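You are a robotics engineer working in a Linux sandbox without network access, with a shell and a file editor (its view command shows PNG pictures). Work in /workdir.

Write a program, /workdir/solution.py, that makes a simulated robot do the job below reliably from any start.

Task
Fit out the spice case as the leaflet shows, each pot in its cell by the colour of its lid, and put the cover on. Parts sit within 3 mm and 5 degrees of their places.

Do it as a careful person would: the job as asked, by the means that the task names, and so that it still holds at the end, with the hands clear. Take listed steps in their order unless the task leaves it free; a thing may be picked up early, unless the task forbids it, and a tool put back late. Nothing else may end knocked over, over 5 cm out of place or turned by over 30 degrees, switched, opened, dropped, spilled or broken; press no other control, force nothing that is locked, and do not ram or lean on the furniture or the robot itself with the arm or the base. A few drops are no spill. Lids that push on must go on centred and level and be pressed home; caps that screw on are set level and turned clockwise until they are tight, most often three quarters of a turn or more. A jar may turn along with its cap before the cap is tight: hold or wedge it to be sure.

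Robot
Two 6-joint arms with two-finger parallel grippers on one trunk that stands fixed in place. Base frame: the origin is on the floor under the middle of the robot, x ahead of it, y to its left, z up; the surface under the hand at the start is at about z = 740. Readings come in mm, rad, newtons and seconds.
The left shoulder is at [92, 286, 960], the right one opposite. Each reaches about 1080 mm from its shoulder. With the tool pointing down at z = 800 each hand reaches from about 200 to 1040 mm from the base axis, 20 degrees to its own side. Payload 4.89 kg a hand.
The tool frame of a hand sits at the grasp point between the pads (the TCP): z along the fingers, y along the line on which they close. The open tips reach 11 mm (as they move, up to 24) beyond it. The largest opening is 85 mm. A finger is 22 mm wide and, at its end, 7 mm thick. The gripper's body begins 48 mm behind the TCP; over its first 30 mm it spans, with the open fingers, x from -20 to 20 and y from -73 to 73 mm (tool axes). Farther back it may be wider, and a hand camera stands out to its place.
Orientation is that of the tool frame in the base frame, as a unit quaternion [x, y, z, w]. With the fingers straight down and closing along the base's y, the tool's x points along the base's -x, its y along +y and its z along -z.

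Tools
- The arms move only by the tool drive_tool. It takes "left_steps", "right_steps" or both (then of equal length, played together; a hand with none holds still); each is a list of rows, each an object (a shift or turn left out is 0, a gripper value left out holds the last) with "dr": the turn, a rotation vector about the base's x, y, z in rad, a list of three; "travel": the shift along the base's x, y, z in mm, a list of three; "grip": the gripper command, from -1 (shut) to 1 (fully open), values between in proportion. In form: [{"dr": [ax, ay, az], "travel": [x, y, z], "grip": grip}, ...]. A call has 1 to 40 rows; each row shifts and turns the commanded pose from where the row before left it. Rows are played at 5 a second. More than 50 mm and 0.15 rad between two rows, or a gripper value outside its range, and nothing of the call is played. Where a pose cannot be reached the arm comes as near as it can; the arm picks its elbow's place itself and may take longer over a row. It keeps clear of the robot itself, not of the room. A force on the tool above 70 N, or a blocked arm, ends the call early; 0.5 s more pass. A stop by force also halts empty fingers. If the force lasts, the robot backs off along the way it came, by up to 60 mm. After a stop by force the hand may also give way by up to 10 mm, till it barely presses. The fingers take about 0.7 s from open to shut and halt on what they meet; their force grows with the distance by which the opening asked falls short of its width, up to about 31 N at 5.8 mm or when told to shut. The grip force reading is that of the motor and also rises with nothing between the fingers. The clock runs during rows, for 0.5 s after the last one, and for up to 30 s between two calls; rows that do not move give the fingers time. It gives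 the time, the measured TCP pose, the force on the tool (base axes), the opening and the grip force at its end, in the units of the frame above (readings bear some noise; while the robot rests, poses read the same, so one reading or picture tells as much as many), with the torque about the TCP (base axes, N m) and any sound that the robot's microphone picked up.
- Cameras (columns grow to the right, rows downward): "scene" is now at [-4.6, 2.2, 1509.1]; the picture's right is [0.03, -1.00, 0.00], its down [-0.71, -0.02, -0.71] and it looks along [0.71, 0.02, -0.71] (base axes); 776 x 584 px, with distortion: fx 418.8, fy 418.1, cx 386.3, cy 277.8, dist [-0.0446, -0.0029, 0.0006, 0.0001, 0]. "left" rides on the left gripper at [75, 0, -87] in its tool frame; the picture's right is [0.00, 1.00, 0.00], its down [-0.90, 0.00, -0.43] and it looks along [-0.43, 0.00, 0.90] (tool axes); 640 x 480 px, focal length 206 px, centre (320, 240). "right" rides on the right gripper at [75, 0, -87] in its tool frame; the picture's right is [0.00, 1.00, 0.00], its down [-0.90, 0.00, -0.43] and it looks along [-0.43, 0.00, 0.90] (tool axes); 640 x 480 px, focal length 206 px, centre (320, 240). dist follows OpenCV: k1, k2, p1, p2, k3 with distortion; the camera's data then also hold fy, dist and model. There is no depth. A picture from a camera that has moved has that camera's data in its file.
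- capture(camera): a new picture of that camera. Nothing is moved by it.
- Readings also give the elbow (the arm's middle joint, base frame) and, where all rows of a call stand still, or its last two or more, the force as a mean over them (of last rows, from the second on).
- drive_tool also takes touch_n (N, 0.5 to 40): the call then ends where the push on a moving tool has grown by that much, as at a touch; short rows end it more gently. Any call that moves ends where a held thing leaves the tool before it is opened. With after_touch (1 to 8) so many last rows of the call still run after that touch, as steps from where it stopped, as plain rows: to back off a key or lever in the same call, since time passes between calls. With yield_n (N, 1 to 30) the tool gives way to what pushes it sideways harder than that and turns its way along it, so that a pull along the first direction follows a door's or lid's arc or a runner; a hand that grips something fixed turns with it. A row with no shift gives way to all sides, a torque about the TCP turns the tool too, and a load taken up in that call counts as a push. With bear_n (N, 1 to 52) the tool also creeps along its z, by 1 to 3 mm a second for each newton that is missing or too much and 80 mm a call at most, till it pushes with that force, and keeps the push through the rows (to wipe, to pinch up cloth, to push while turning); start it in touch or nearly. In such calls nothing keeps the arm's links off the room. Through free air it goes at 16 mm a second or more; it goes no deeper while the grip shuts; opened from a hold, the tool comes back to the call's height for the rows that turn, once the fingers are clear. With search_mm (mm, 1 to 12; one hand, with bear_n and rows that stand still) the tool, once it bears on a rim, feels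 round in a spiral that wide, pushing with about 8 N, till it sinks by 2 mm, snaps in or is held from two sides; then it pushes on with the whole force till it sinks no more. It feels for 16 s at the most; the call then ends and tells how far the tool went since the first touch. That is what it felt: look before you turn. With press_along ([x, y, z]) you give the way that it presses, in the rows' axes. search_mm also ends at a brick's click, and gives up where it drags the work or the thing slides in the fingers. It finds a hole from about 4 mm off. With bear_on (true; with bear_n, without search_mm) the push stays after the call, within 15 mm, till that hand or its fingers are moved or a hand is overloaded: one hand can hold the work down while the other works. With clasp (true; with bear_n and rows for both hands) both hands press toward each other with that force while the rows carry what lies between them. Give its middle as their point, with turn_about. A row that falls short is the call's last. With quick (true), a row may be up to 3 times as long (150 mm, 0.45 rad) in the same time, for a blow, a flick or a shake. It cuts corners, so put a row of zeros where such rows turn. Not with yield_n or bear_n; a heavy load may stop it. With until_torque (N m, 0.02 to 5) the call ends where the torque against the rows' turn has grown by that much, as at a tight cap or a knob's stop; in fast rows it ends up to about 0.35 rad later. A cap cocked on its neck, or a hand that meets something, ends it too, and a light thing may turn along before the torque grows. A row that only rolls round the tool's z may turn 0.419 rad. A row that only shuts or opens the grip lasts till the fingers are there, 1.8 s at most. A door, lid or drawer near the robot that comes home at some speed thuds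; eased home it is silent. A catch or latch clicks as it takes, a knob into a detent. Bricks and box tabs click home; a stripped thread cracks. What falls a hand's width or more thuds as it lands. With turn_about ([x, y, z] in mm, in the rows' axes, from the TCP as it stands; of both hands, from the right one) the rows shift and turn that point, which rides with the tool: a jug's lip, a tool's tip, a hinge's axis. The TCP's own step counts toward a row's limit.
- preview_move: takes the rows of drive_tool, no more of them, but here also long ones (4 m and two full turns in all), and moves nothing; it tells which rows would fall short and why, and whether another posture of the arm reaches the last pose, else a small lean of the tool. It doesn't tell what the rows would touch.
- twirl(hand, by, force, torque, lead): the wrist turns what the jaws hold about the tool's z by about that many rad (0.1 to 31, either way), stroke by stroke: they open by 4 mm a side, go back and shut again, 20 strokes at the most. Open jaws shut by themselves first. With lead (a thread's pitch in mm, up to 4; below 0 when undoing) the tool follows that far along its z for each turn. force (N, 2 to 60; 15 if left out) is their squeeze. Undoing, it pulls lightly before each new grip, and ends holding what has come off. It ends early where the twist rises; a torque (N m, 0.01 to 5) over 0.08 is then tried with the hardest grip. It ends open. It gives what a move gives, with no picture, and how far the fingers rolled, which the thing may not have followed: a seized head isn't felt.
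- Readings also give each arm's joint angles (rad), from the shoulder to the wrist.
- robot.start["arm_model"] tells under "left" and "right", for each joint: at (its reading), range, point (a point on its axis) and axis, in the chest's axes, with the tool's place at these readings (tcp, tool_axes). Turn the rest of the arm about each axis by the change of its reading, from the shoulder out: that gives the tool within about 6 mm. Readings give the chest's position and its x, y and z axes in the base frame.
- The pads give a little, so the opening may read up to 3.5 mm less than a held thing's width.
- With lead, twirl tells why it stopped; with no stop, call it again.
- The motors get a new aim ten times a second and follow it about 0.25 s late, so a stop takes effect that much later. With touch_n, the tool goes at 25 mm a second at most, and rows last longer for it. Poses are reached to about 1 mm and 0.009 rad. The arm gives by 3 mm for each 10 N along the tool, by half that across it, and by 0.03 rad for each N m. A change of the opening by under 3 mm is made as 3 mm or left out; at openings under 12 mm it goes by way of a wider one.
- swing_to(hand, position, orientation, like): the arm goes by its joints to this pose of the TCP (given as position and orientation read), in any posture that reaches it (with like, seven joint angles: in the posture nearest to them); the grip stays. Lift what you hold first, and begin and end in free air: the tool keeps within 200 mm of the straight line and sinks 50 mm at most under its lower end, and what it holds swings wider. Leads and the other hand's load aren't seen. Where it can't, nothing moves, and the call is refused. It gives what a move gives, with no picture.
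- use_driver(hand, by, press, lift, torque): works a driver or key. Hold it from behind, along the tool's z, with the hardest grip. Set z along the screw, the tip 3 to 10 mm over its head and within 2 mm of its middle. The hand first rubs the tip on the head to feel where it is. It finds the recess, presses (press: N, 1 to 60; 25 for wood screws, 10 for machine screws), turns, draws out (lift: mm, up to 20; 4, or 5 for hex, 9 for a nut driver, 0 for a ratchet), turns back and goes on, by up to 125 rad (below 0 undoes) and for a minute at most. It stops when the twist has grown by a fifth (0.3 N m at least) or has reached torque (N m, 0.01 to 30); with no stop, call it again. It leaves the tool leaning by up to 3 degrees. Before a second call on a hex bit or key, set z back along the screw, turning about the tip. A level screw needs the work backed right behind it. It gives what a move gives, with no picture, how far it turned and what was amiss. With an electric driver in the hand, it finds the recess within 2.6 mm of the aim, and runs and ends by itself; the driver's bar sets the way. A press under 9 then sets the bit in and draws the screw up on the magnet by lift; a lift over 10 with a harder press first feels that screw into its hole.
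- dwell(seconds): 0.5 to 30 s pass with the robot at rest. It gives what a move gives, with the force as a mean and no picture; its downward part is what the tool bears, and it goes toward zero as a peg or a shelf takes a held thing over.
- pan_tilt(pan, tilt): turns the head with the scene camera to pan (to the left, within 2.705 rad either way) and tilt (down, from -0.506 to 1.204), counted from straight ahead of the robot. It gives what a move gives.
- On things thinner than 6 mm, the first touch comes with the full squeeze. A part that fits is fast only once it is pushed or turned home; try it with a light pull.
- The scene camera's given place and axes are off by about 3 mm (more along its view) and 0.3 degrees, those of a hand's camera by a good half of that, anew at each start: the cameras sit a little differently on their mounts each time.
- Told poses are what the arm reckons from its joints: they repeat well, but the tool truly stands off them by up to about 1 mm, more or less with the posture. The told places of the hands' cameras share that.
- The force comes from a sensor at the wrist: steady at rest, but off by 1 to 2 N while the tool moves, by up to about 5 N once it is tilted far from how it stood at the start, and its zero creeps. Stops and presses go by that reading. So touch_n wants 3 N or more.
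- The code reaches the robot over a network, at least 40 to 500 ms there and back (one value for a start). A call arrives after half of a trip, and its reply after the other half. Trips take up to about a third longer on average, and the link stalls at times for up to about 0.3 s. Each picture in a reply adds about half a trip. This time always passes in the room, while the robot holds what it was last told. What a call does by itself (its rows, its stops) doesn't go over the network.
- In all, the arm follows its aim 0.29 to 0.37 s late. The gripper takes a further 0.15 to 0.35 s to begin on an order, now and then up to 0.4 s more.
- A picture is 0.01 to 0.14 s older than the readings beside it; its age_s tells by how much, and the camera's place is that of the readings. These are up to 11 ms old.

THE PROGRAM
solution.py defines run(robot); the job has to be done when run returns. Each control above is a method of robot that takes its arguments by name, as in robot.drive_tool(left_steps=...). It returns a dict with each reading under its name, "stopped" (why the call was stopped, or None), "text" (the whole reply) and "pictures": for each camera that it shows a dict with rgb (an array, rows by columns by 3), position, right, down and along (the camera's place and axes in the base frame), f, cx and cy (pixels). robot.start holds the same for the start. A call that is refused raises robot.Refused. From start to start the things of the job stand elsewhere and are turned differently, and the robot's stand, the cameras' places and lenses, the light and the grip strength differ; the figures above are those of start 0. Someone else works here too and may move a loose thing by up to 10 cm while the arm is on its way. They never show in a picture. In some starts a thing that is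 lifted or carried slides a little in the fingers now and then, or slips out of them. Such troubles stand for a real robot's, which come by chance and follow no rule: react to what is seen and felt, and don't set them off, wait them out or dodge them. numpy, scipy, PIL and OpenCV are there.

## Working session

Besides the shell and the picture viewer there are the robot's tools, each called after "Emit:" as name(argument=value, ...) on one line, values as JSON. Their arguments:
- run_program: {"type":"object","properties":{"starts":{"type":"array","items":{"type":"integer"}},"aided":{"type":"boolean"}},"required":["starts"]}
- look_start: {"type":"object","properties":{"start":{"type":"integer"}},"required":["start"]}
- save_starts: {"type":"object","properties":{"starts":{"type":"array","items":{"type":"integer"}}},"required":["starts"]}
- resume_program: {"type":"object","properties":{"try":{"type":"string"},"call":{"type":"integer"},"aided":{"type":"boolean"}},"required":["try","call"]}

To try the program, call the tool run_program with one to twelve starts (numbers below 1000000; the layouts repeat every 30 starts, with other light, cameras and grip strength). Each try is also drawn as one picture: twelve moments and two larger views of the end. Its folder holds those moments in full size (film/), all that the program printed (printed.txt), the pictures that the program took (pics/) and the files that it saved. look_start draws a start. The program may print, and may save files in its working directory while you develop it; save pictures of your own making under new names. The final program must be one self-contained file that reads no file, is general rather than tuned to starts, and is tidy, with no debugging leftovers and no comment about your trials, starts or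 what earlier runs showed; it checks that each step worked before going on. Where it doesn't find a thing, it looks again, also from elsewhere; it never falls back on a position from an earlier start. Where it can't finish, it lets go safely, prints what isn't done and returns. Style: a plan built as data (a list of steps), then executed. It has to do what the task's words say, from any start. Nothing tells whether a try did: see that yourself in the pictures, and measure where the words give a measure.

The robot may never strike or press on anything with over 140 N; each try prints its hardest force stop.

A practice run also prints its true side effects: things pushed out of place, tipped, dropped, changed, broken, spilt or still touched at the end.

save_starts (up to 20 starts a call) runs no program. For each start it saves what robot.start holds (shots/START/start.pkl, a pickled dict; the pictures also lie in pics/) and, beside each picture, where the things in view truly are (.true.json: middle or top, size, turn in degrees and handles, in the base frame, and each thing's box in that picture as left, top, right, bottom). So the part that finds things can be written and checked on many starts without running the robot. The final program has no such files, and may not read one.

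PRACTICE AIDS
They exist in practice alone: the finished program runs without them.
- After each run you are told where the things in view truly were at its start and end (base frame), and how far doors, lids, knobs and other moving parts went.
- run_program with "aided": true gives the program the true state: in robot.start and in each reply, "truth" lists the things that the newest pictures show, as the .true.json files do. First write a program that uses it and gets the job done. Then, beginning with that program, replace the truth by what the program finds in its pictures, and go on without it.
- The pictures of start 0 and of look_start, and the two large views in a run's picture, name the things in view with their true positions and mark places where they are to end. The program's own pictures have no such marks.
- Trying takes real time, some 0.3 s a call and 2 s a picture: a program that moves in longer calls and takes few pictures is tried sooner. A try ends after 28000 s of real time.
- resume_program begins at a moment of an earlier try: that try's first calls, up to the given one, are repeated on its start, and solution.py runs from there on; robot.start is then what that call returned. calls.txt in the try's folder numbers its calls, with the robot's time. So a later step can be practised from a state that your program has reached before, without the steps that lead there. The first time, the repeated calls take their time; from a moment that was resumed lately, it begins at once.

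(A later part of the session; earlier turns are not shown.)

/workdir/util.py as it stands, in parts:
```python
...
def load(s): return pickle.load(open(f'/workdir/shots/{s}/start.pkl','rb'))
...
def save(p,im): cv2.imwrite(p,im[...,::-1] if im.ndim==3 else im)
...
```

View /tmp/a.png

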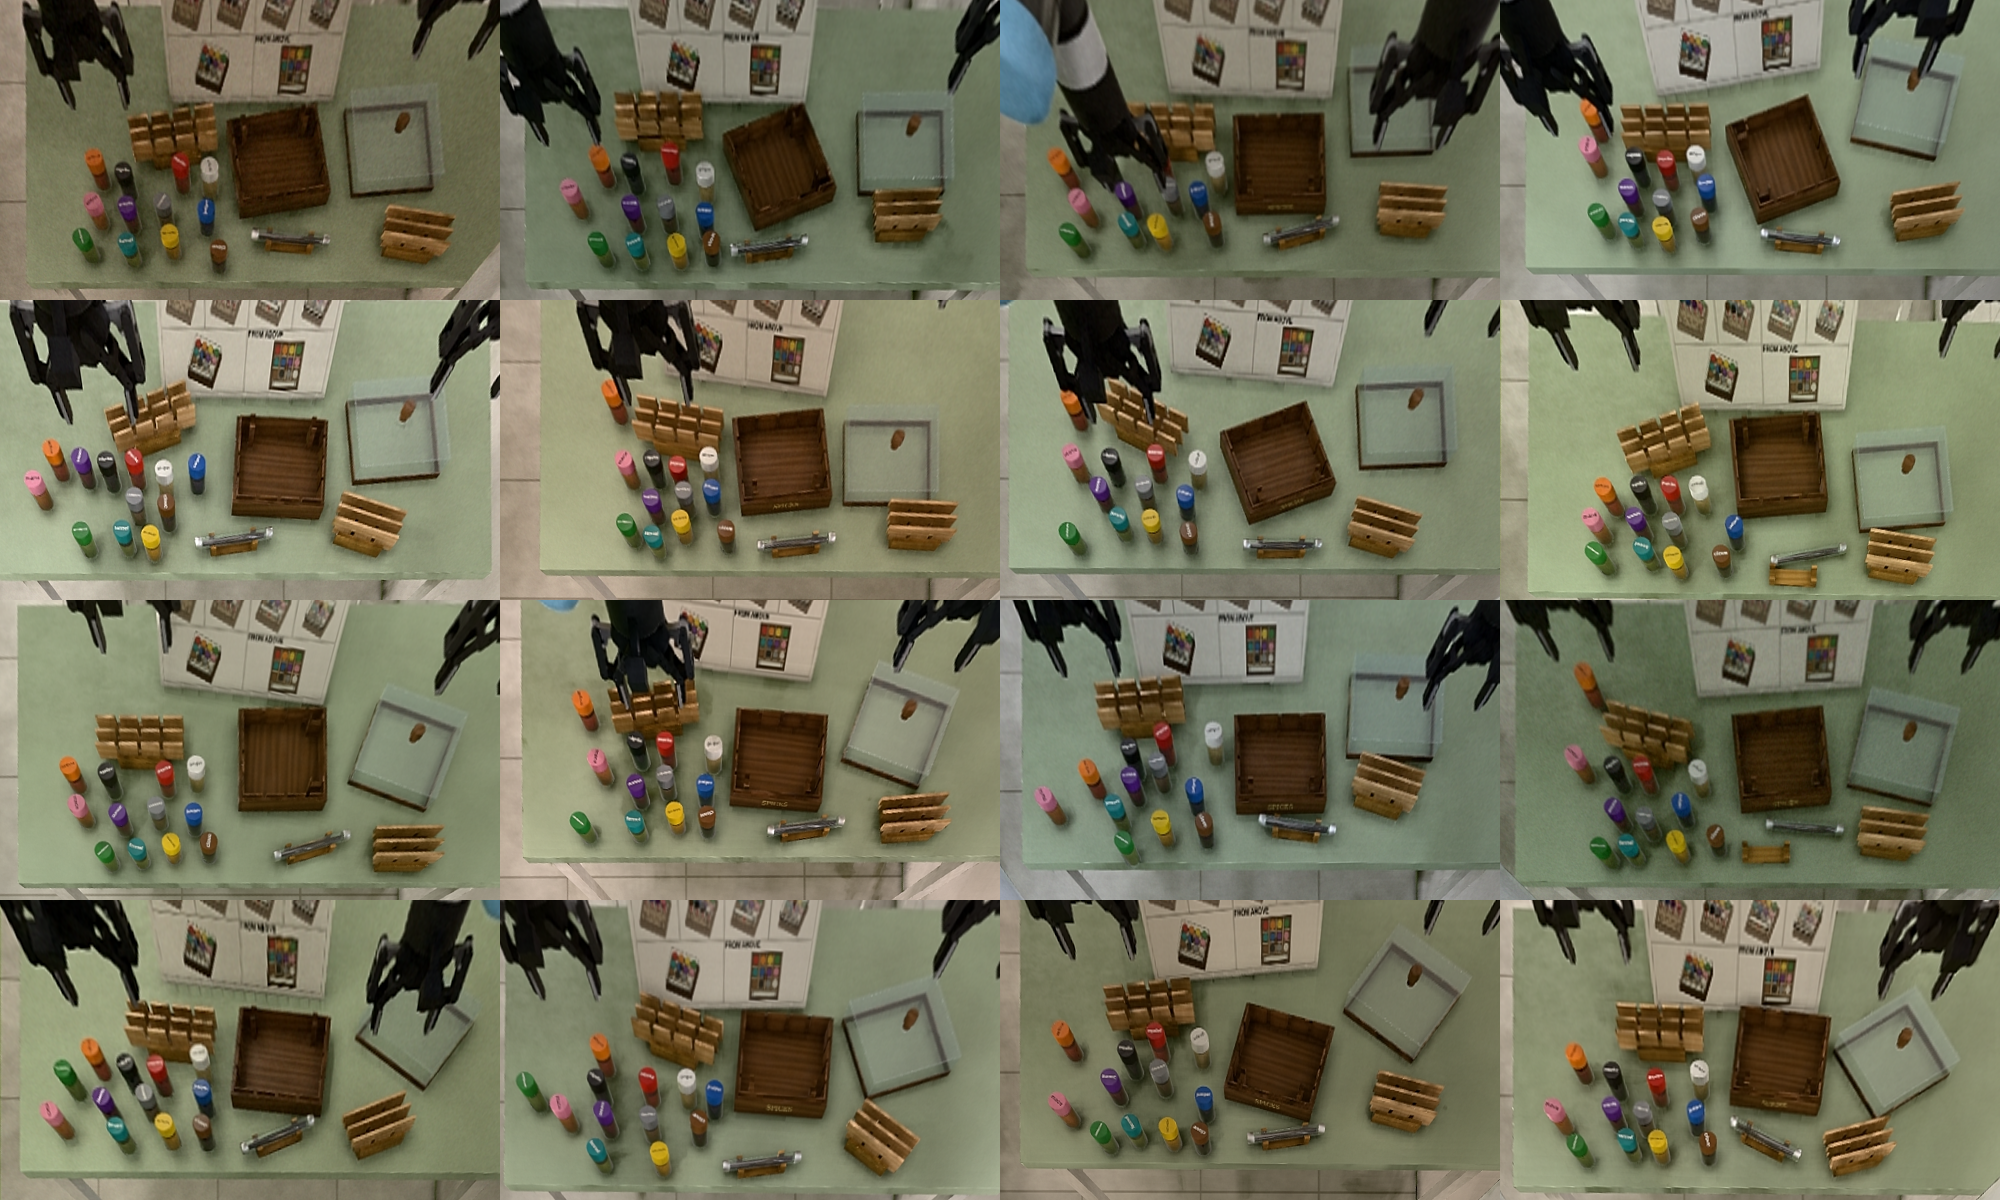

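```bash
cd /workdir; cat > base_explore.py <<'E'
import numpy as np
from scipy.spatial.transform import Rotation as Rot
DOWN=Rot.from_quat([0,1,0,0])
def ori(yaw,pitch=0): return Rot.from_euler('z',yaw,degrees=True)*Rot.from_euler('y',pitch,degrees=True)*DOWN
class B:
    def __init__(s,robot): s.r=robot; s.last=robot.start
    def pose(s,h): return np.array(s.last[h+'_position']),Rot.from_quat(s.last[h+'_orientation'])
    def move(s,h,p,R,grip=None,step=45,**kw):
        p0,R0=s.pose(h); d=np.array(p)-p0; r=(R*R0.inv()).as_rotvec()
        n=int(max(1,np.ceil(np.linalg.norm(d)/step),np.ceil(np.linalg.norm(r)/0.14)))
        rows=[{'travel':list(map(float,d/n)),'dr':list(map(float,r/n))} for i in range(n)]
        if grip is not None: rows[0]['grip']=grip
        s.last=s.r.drive_tool(**{h+'_steps':rows},**kw)
        q,Q=s.pose(h)
        print(h,np.round(p,1),'err',np.round(q-p,1),np.round((Q*R.inv()).as_rotvec(),4),s.last['stopped'],list(s.last['pictures']),s.last['clock'],s.last[h+'_wrist_force'],s.last[h+'_grip_width'])
    def cam(s,h,c,R):
        s.move(h,np.array(c)-R.apply([75,0,-87]),R)
E
cat base_explore.py > solution.py; cat >> solution.py <<'E'
def run(robot):
    b=B(robot)
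    print(robot.start.get('truth'))
    b.move('left',[560,300,1000],ori(0))
    print(b.last['text']); print(b.last.keys())
    b.cam('right',[720,-150,1000],ori(0,-35))
    r=robot.capture(camera='right'); print(r['text'],r.keys())
    b.cam('right',[740,-150,900],ori(0,-55))
    r=robot.capture(camera='right')
    b.cam('right',[650,-155,1000],ori(0,0))
    robot.capture(camera='right')
    for yaw in (0,90,-90):
        b.move('right',[676,-155,830],ori(yaw))
        robot.capture(camera='right')
    b.move('right',[676,-155,900],ori(0))
    b.move('right',[470,-468,850],ori(0))
    robot.capture(camera='right')
    b.move('right',[420,-468,820],ori(0,-30))
    robot.capture(camera='right')
    b.move('right',[470,-468,900],ori(0))
    b.move('right',[700,-468,900],ori(0))
    robot.capture(camera='right')
    b.move('right',[450,-170,900],ori(0))
    b.move('right',[450,-170,830],ori(0))
    robot.capture(camera='right')
    b.move('right',[500,-400,1000],ori(0))
    b.move('left',[795,138,850],ori(0))
    robot.capture(camera='left')
    b.move('left',[469,120,850],ori(0))
    robot.capture(camera='left')
    b.move('left',[400,120,820],ori(0,-40))
    robot.capture(camera='left')
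    b.move('left',[400,120,900],ori(0,0),grip=-0.5)
    r=robot.capture(camera='left')
    print(r.get('truth'))
    robot.capture(camera='scene')
E
```

```text
(no output)
```

Emit:
run_program(starts=[1], aided=true)

```text
start 1: the program ran to its end; ended at 45 s after 34 calls; force stops 0; side effects: none; picture: runs/002_start1/film.png
truly, at the start (base frame, mm): spice case middle [676.0, -155.0, 766.0], turned -86.0 degrees; long divider middle [763.0, 135.0, 776.0], turned -86.0 degrees; long divider middle [795.0, 138.0, 776.0], turned -86.0 degrees; long divider middle [827.0, 140.0, 776.0], turned -86.0 degrees; short divider middle [470.0, -468.0, 776.0], turned -87.0 degrees; short divider middle [502.0, -466.0, 776.0], turned -87.0 degrees; short divider middle [534.0, -464.0, 776.0], turned -87.0 degrees; paprika pot middle [696.0, 149.0, 773.0], turned 82.0 degrees; saffron pot middle [631.0, 351.0, 773.0], turned -150.0 degrees; turmeric pot middle [469.0, 120.0, 773.0], turned -114.0 degrees; cardamom pot middle [455.0, 282.0, 773.0], turned 2.0 degrees; fennel pot middle [463.0, 195.0, 773.0], turned -86.0 degrees; juniper pot middle [537.0, 17.0, 773.0], turned -179.0 degrees; sumac pot middle [558.0, 198.0, 773.0], turned -98.0 degrees; mace pot middle [533.0, 310.0, 773.0], turned -129.0 degrees; clove pot middle [446.0, 12.0, 773.0], turned 15.0 degrees
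truly, at the end (base frame, mm): spice case middle [676.0, -155.0, 766.0], turned -86.0 degrees; long divider middle [763.0, 135.0, 776.0], turned -86.0 degrees; long divider middle [795.0, 138.0, 776.0], turned -86.0 degrees; long divider middle [827.0, 140.0, 776.0], turned -86.0 degrees; short divider middle [470.0, -468.0, 776.0], turned -87.0 degrees; short divider middle [502.0, -466.0, 776.0], turned -87.0 degrees; short divider middle [534.0, -464.0, 776.0], turned -87.0 degrees; paprika pot middle [696.0, 149.0, 773.0], turned 82.0 degrees; saffron pot middle [631.0, 351.0, 773.0], turned -150.0 degrees; turmeric pot middle [469.0, 120.0, 773.0], turned -114.0 degrees; cardamom pot middle [455.0, 282.0, 773.0], turned 2.0 degrees; fennel pot middle [463.0, 195.0, 773.0], turned -86.0 degrees; juniper pot middle [537.0, 17.0, 773.0], turned -179.0 degrees; sumac pot middle [558.0, 198.0, 773.0], turned -98.0 degrees; mace pot middle [533.0, 310.0, 773.0], turned -129.0 degrees; clove pot middle [446.0, 12.0, 773.0], turned 15.0 degrees
   ] None [] 41.2 [-0.9, 0.4, 0.7] 85.3
left [400 120 820] err [-0.6 -1.2  0.3] [-0.0005  0.0021 -0.0044] None [] 43.1 [-0.2, -0.2, 0.7] 85.3
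left [400 120 900] err [0.  0.1 0. ] [ 0.    -0.004  0.002] None [] 45.1 [-0.4, 0.3, 0.4] 21.5
[{'name': 'spice case', 'centre': [676.0, -155.0, 766.0], 'size': [228.0, 217.0, 52.0], 'yaw': -86.0, 'tilt': 0, 'foot_top_z': [740.0, 792.0]}, {'name': 'long divider', 'centre': [763.0, 135.0, 776.0], 'size': [211.0, 8.0, 36.0], 'yaw': -86.0, 'tilt': 0, 'foot_top_z': [758.0, 794.0]}, {'name': 'long divider', 'centre': [795.0, 138.0, 776.0], 'size': [211.0, 8.0, 36.0], 'yaw': -86.0, 'tilt': 0, 'foot_top_z': [758.0, 794.0]}, {'name': 'long divider', 'centre': [827.0, 140.0, 776.0], 'size': [211.0, 8.0, 36.0], 'yaw': -86.0, 'tilt': 0, 'foot_top_z': [758.0, 794.0]}, {'name': 'short divider', 'centre': [470.0, -468.0, 776.0], 'size': [162.0, 8.0, 36.0], 'yaw': -87.0, 'tilt': 0, 'foot_top_z': [758.0, 794.0]}, {'name': 'short divider', 'centre': [502.0, -466.0, 776.0], 'size': [162.0, 8.0, 36.0], 'yaw': -87.0, 'tilt': 0, 'foot_top_z': [758.0, 794.0]}, {'name': 'short divider', 'centre': [534.0, -464.0, 776.0], 'size': [162.0, 8.0, 36.0], 'yaw': -87.0, 'tilt': 0, 'foot_top_z': [758.0, 794.0]}, {'name': 'paprika pot', 'centre': [696.0, 149.0, 773.0], 'size': [42.0, 42.0, 66.0], 'yaw': 82.0, 'tilt': 0, 'foot_top_z': [740.0, 806.0]}, {'name': 'saffron pot', 'centre': [631.0, 351.0, 773.0], 'size': [42.0, 42.0, 66.0], 'yaw': -150.0, 'tilt': 0, 'foot_top_z': [740.0, 806.0]}, {'name': 'turmeric pot', 'centre': [469.0, 120.0, 773.0], 'size': [42.0, 42.0, 66.0], 'yaw': -114.0, 'tilt': 0, 'foot_top_z': [740.0, 806.0]}, {'name': 'cardamom pot', 'centre': [455.0, 282.0, 773.0], 'size': [42.0, 42.0, 66.0], 'yaw': 2.0, 'tilt': 0, 'foot_top_z': [740.0, 806.0]}, {'name': 'fennel pot', 'centre': [463.0, 195.0, 773.0], 'size': [42.0, 42.0, 66.0], 'yaw': -86.0, 'tilt': 0, 'foot_top_z': [740.0, 806.0]},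 {'name': 'juniper pot', 'centre': [537.0, 17.0, 773.0], 'size': [42.0, 42.0, 66.0], 'yaw': -179.0, 'tilt': 0, 'foot_top_z': [740.0, 806.0]}, {'name': 'sumac pot', 'centre': [558.0, 198.0, 773.0], 'size': [42.0, 42.0, 66.0], 'yaw': -98.0, 'tilt': 0, 'foot_top_z': [740.0, 806.0]}, {'name': 'mace pot', 'centre': [533.0, 310.0, 773.0], 'size': [42.0, 42.0, 66.0], 'yaw': -129.0, 'tilt': 0, 'foot_top_z': [740.0, 806.0]}, {'name': 'clove pot', 'centre': [446.0, 12.0, 773.0], 'size': [42.0, 42.0, 66.0], 'yaw': 15.0, 'tilt': 0, 'foot_top_z': [740.0, 806.0]}]
```

```bash
cd /workdir; ls runs/002_start1 runs/002_start1/pics; cut -c1-260 runs/002_start1/printed.txt; head -5 runs/002_start1/calls.txt | cut -c1-300
```

```text
runs/002_start1:
calls.txt
film
film.png
pics
printed.txt
solution.py

runs/002_start1/pics:
000_left.json
000_left.png
000_right.json
000_right.png
000_scene.json
000_scene.png
003_right.json
003_right.png
006_right.json
006_right.png
008_right.json
008_right.png
010_right.json
010_right.png
013_right.json
013_right.png
016_right.json
016_right.png
020_right.json
020_right.png
022_right.json
022_right.png
026_right.json
026_right.png
029_right.json
029_right.png
033_left.json
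033_left.png
035_left.json
035_left.png
038_left.json
038_left.png
040_left.json
040_left.png
041_scene.json
041_scene.png
[{'name': 'spice case', 'centre': [676.0, -155.0, 766.0], 'size': [228.0, 217.0, 52.0], 'yaw': -86.0, 'tilt': 0, 'foot_top_z': [740.0, 792.0]}, {'name': 'long divider', 'centre': [763.0, 135.0, 776.0], 'size': [211.0, 8.0, 36.0], 'yaw': -86.0, 'tilt': 0, 'foot
left [ 560  300 1000] err [-0.2  0.1 -0.1] [-0.002 -0.002  0.   ] None [] 1.6 [0.6, -0.2, 0.7] 85.3
clock: 1.6
left_position: [559.8, 300.1, 999.9]
left_orientation: [0.0, 1.0, -0.001, 0.001]
left_wrist_force: [0.6, -0.2, 0.7]
left_moment: [0.05, 0.08, 0.02]
left_grip_width: 85.3
left_grip_force: 0.0
left_joint angles: [-0.028, 0.072, 0.0, 1.869, 1.943, 1.569, -0.03]
left_elbow: [90.9, 414.1, 1384.1]
right_position: [556.7, -367.4, 1060.7]
right_orientation: [0.0, 1.0, -0.002, 0.001]
right_wrist_force: [-0.2, -0.5, 0.2]
right_moment: [0.06, -0.04, 0.0]
right_grip_width: 85.3
right_grip_force: 0.0
right_joint angles: [-0.164, -0.005, 0.0, 1.789, 1.785, 1.574, -0.164]
right_elbow: [59.1, -412.9, 1384.9]
left joints allow a turn about the tool's z of: [2.967, -2.967]
chest position: [-0.1, 0.2, 959.8]
chest axes: [[1.0, 0.0001, 0.0], [-0.0001, 1.0, -0.0001], [0.0, 0.0001, 1.0]]
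head pan, tilt: [-0.141, 0.883]
dict_keys(['stopped', 'text', 'clock', 'left_position', 'left_orientation', 'left_wrist_force', 'left_moment', 'left_grip_width', 'left_grip_force', 'left_joint angles', 'left_elbow', 'right_position', 'right_orientation', 'right_wrist_force', 'right_moment', 
right [ 831.3 -150.   971.8] err [-0.8  0.4 -0.5] [ 0.0006  0.0078 -0.0019] None [] 4.2 [0.7, -0.4, 0.2] 85.3
taken dict_keys(['stopped', 'text', 'taken', 'truth', 'pictures'])
right [ 854.3 -150.   911.5] err [0.6 0.6 0.5] [-0.0027 -0.0076  0.0009] None [] 5.8 [1.1, -0.8, 1.0] 85.3
right [ 725. -155.  913.] err [-0.1 -0.7 -0.6] [ 0.    -0.004  0.   ] None [] 8.2 [0.7, -0.2, -0.4] 85.3
right [ 676 -155  830] err [-0.1  0.2  0.2] [0.002 0.004 0.   ] None [] 9.7 [0.9, -0.3, 0.1] 85.3
right [ 676 -155  830] err [-0.2  0.2  0.1] [0.0042 0.0014 0.    ] None [] 13.1 [1.1, 0.0, 0.7] 85.3
right [ 676 -155  830] err [0.1 0.  0.4] [ 0.0042  0.0014 -0.0028] None [] 18.6 [0.5, -0.1, 1.0] 85.3
right [ 676 -155  900] err [-0.3  0.1 -0.3] [ 0.004  0.004 -0.002] None [] 21.9 [0.7, -0.1, -0.5] 85.3
right [ 470 -468  850] err [-0.8 -0.4 -0.3] [-0.002 -0.006 -0.002] None [] 24.5 [0.7, 0.0, 0.0] 85.3
right [ 420 -468  820] err [8.9 0.4 5.5] [-0.0049  0.0904  0.0028] None [] 26.2 [0.4, -0.5, 0.4] 85.3
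right [ 470 -468  900] err [ 0.2 -0.4 -0.2] [0. 0. 0.] None [] 28.0 [0.1, 0.2, 0.0] 85.3
right [ 700 -468  900] err [ 0.2  1.1 -0.2] [0.    0.002 0.   ] None [] 30.0 [0.6, -0.4, 0.6] 85.3
right [ 450 -170  900] err [-1.  -0.5 -0.4] [-0.002 -0.004  0.   ] None [] 32.7 [0.4, 0.1, -0.1] 85.3
right [ 450 -170  830] err [ 1.1 -0.2  0.4] [-0.002  0.004  0.   ] None [] 33.9 [0.5, 0.3, 0.3] 85.3
right [ 500 -400 1000] err [-0.6  0.  -0.6] [ 0.006 -0.002  0.   ] None [] 36.2 [-0.6, 0.2, 0.0] 85.3
left [795 138 850] err [0.  0.4 0.4] [0.002 0.002 0.   ] None [] 38.6 [-0.1, 0.7, 1.0] 85.3
left [469 120 850] err [0.  0.9 0.4] [ 0.    -0.002  0.   ] None [] 41.2 [-0.9, 0.4, 0.7] 85.3
left [400 120 820] err [-0.6 -1.2  0.3] [-0.0005  0.0021 -0.0044] None [] 43.1 [-0.2, -0.2, 0.7] 85.3
left [400 120 900] err [0.  0.1 0. ] [ 0.    -0.004  0.002] None [] 45.1 [-0.4, 0.3, 0.4] 21.5
[{'name': 'spice case', 'centre': [676.0, -155.0, 766.0], 'size': [228.0, 217.0, 52.0], 'yaw': -86.0, 'tilt': 0, 'foot_top_z': [740.0, 792.0]}, {'name': 'long divider', 'centre': [763.0, 135.0, 776.0], 'size': [211.0, 8.0, 36.0], 'yaw': -86.0, 'tilt': 0, 'foot
1 1.6 s drive_tool
2 4.2 s drive_tool
3 4.3 s capture
4 5.8 s drive_tool
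5 5.9 s capture
```

View /workdir/runs/002_start1/film.png

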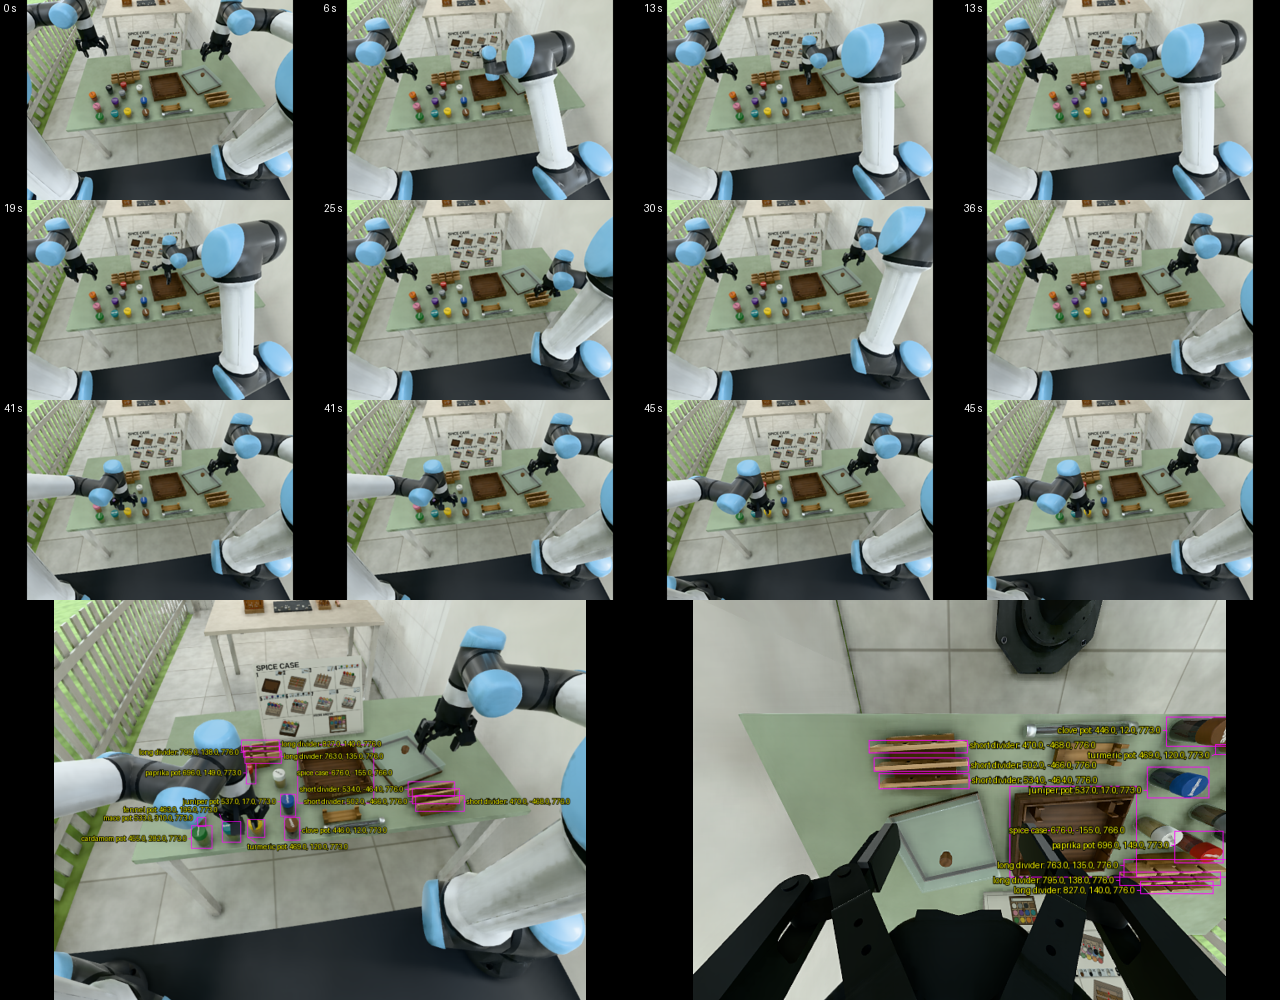

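```bash
cd /workdir; cat > mont.py <<'E'
import sys,cv2,numpy as np,glob
# usage: mont.py out cols scale rot files...
out,cols,sc,rot=sys.argv[1],int(sys.argv[2]),float(sys.argv[3]),int(sys.argv[4])
ims=[]
for f in sys.argv[5:]:
    im=cv2.imread(f)
    if rot: im=im[::-1,::-1]
    im=cv2.resize(im,(int(640*sc),int(480*sc)),interpolation=cv2.INTER_CUBIC if sc>1 else cv2.INTER_AREA)
    cv2.putText(im,f.split('/')[-1],(3,14),0,0.5,(0,0,255),1); ims.append(im)
while len(ims)%cols: ims.append(ims[0]*0)
cv2.imwrite(out,np.vstack([np.hstack(ims[i:i+cols]) for i in range(0,len(ims),cols)]))
E
cd runs/002_start1/pics; python3 ../../../mont.py /tmp/a.png 2 1.5 1 003*png 006*png 008*png 010*png;  python3 ../../../mont.py /tmp/b.png 3 1 1 013*png 016*png 020*png 022*png 026*png 029*png 033*png 035*png 038*png
```

```text
(no output)
```

View /tmp/a.png

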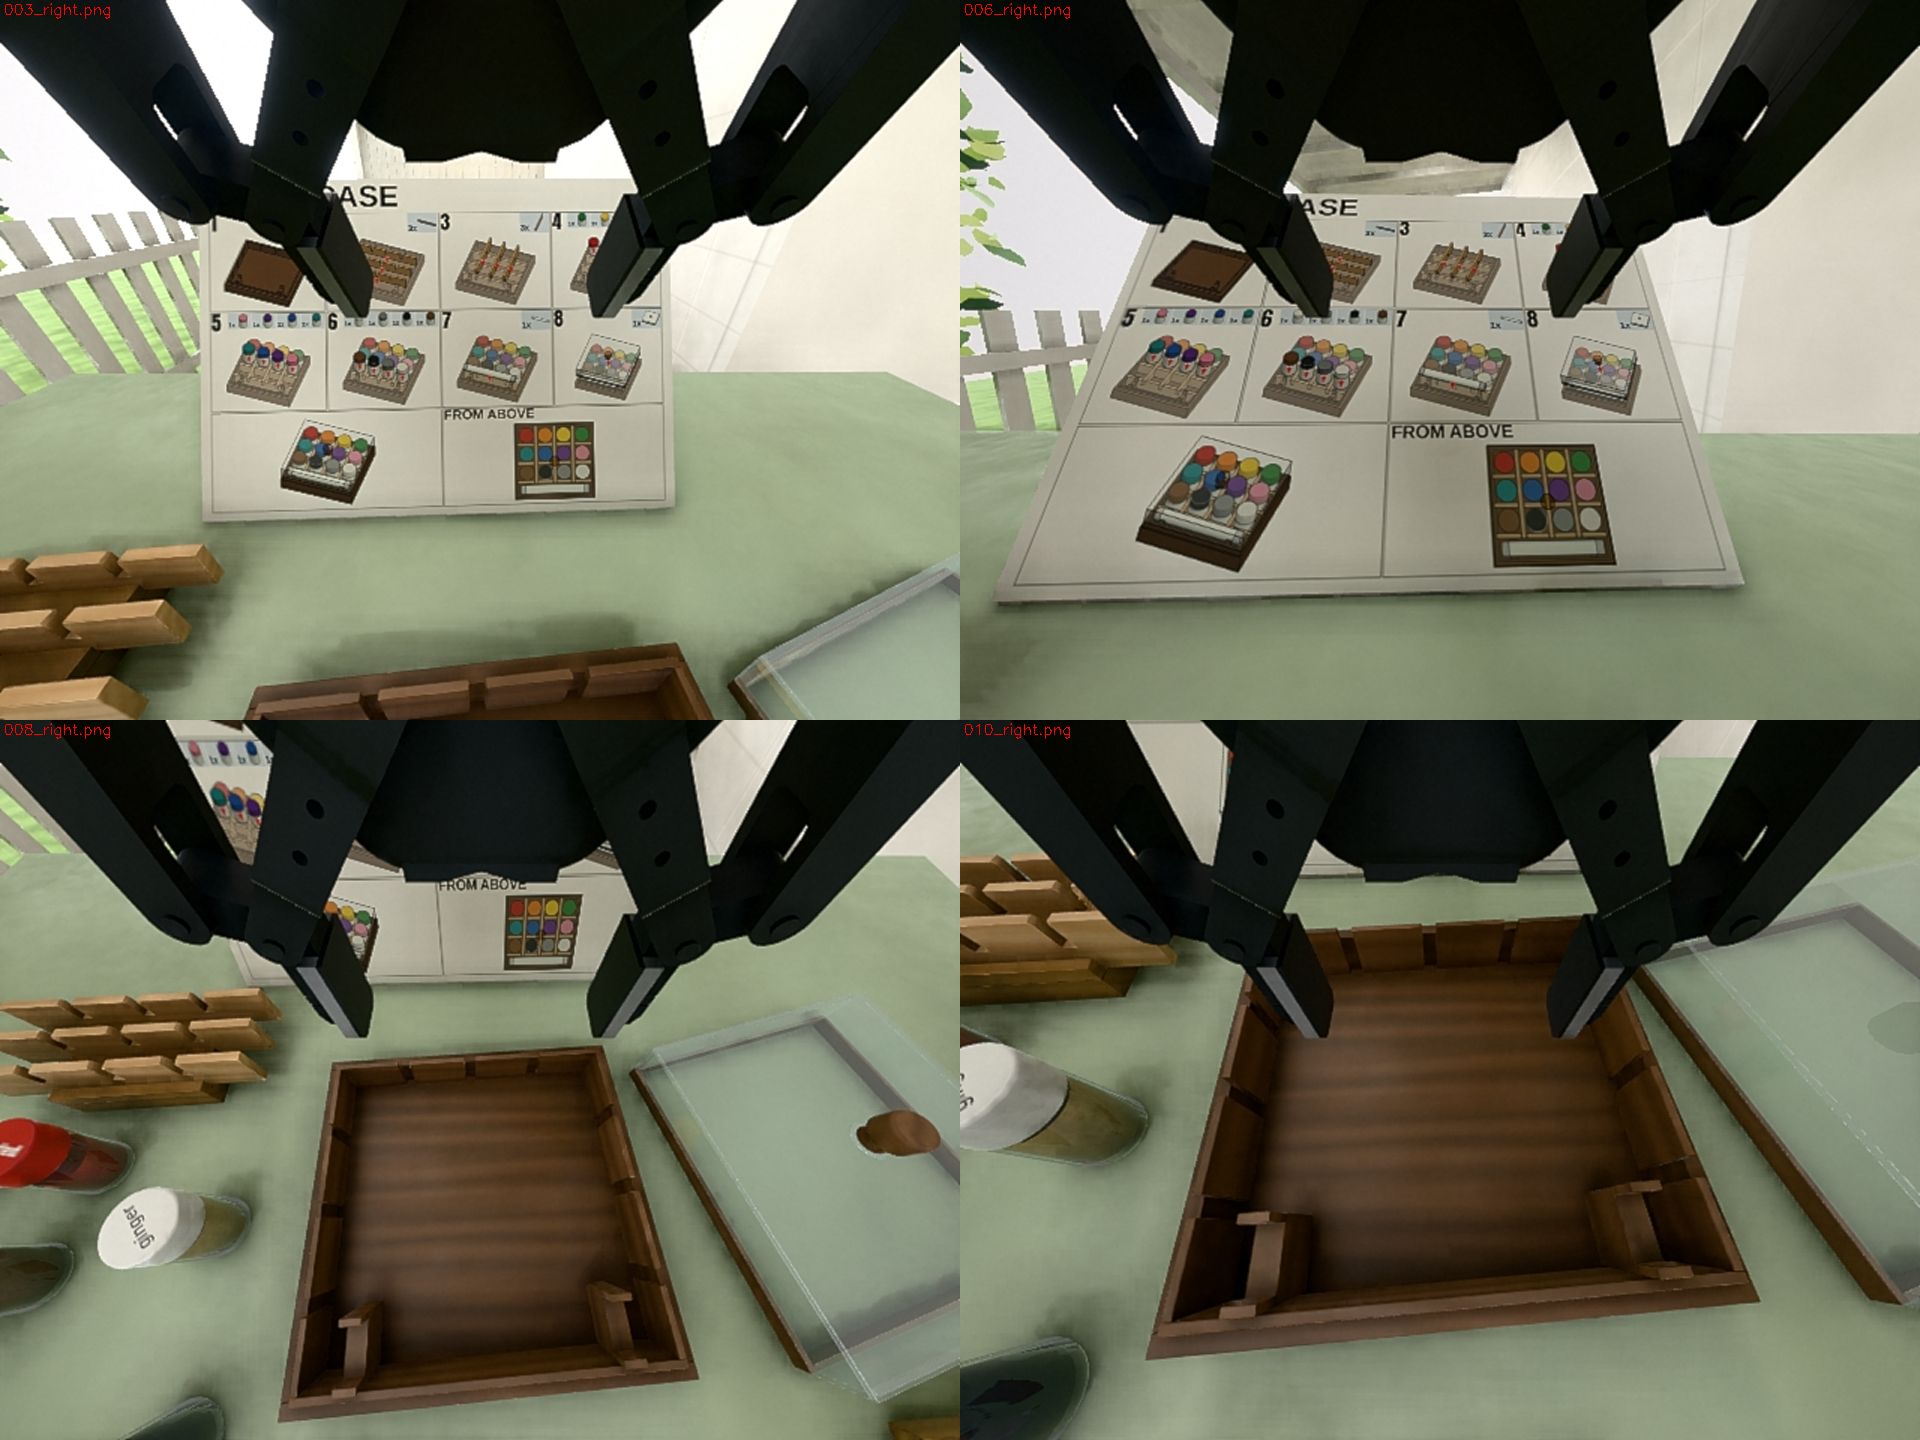

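View /tmp/b.png

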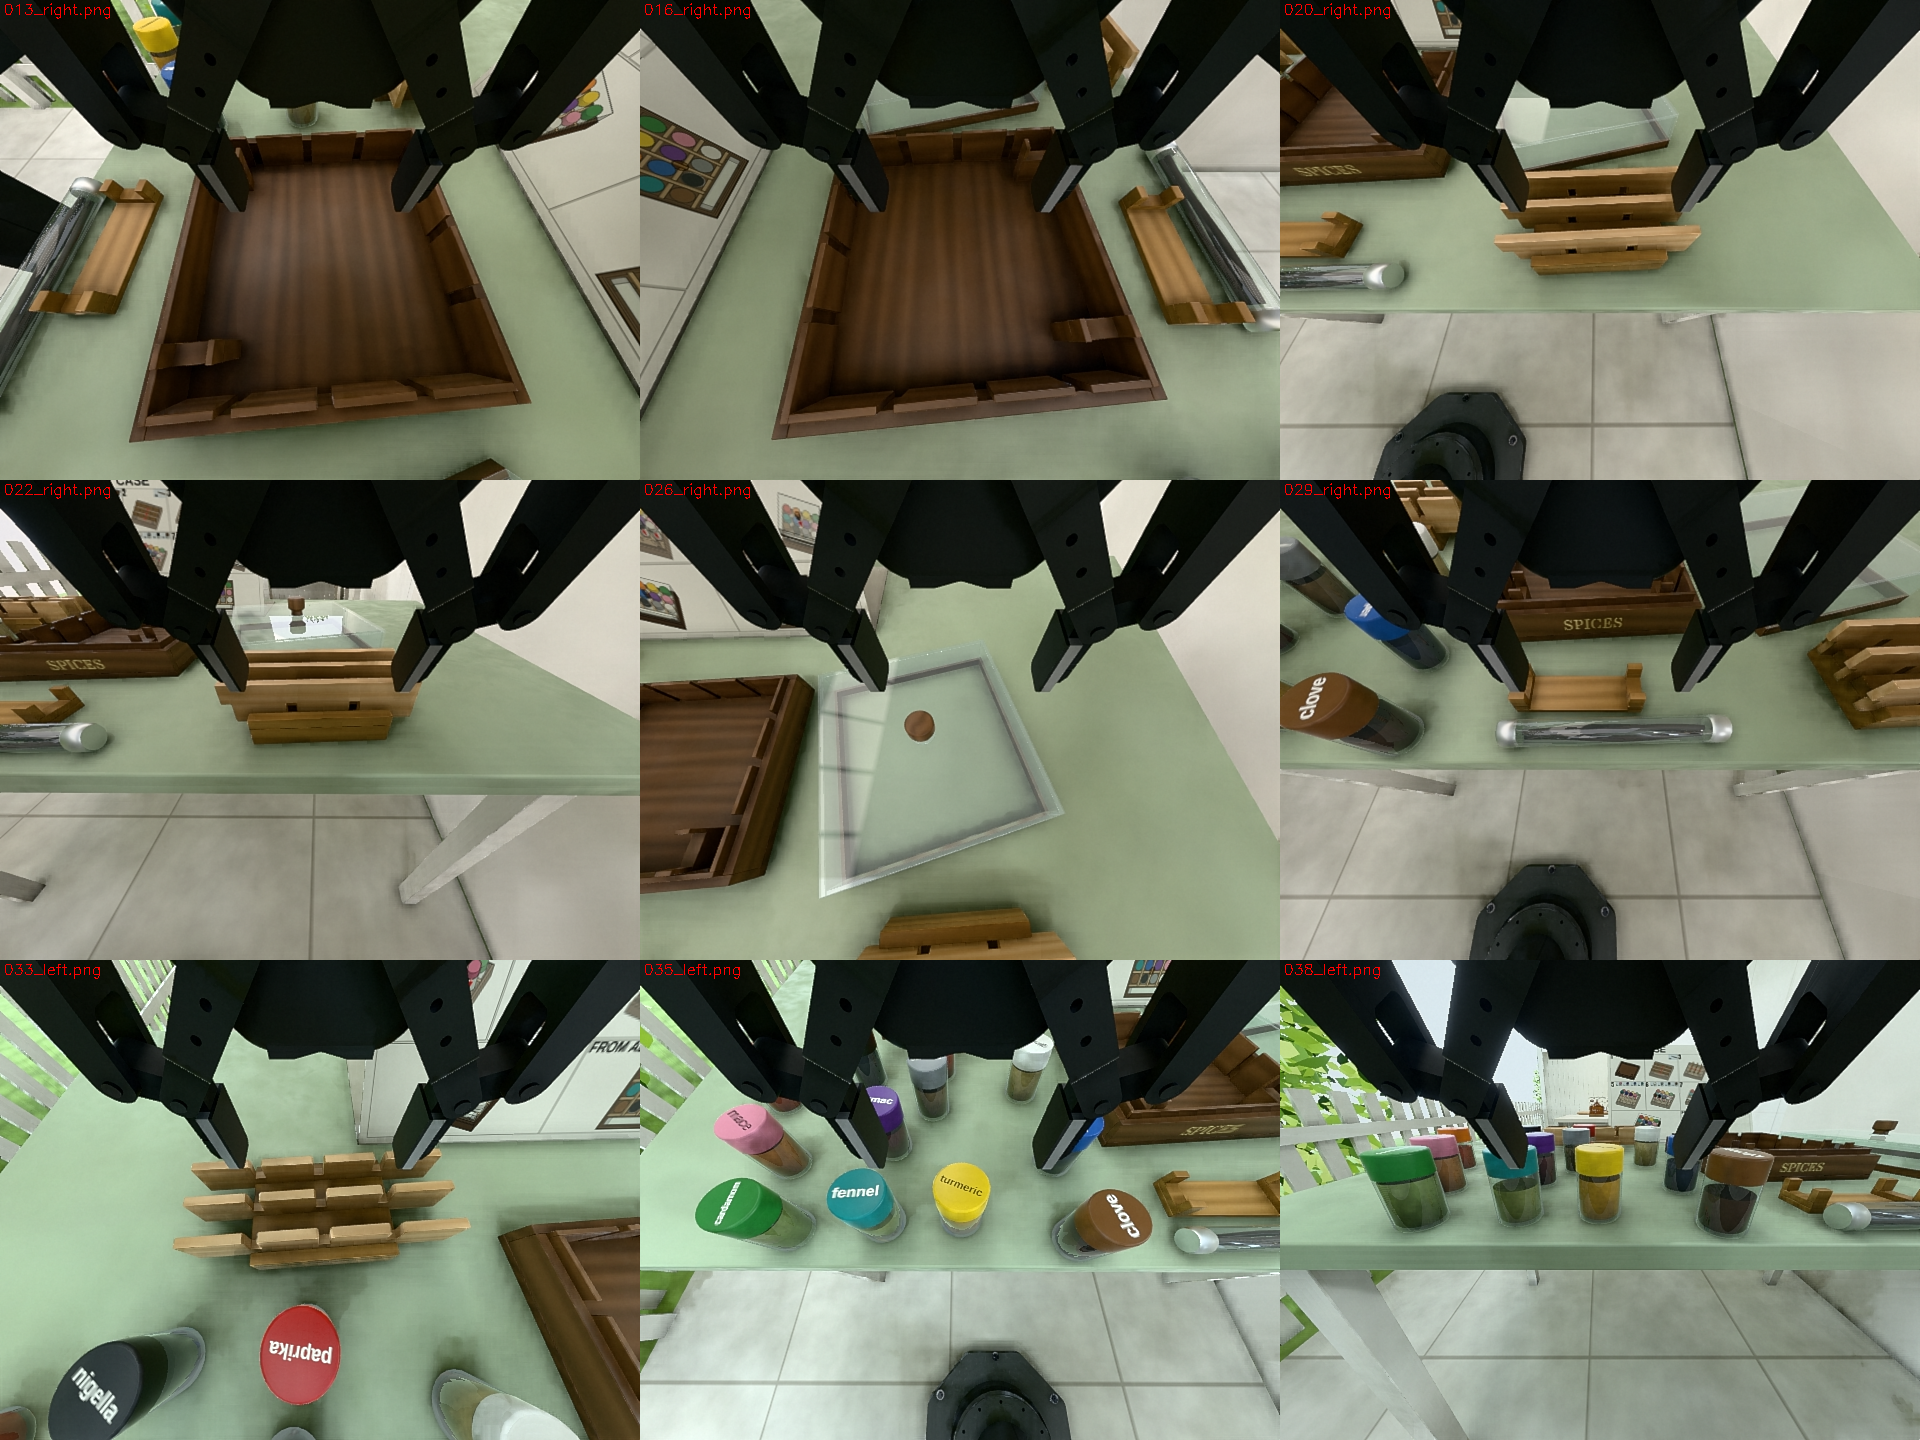

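```bash
cd /workdir; python3 -c "
from util import *
t=load(0)['pictures']['scene']['rgb'][195:227,415:455]
ims=[]
for s in range(20):
    im=load(s)['pictures']['scene']['rgb']
    r=cv2.matchTemplate(im,t,cv2.TM_CCOEFF_NORMED); y,x=np.unravel_index(r.argmax(),r.shape)
    ims.append(cv2.resize(im[y-2:y+34,x:x+40],None,fx=5,fy=5,interpolation=cv2.INTER_CUBIC))
save('/tmp/a.png',np.vstack([np.hstack(ims[i*10:i*10+10]) for i in range(2)]))
def z(f,x0,y0,x1,y1,k):
    im=cv2.imread('runs/002_start1/pics/'+f)[::-1,::-1,::-1][y0:y1,x0:x1]
    im=(255*(im/255.)**0.65).astype(np.uint8)
    return cv2.resize(im,None,fx=k,fy=k,interpolation=cv2.INTER_CUBIC)
save('/tmp/b.png',np.vstack([z('010_right.png',115,290,545,440,4),z('013_right.png',115,320,545,450,4),np.hstack([z('022_right.png',210,105,425,275,4),z('033_left.png',260,160,475,330,4)])]))
"
```

```text
(no output)
```

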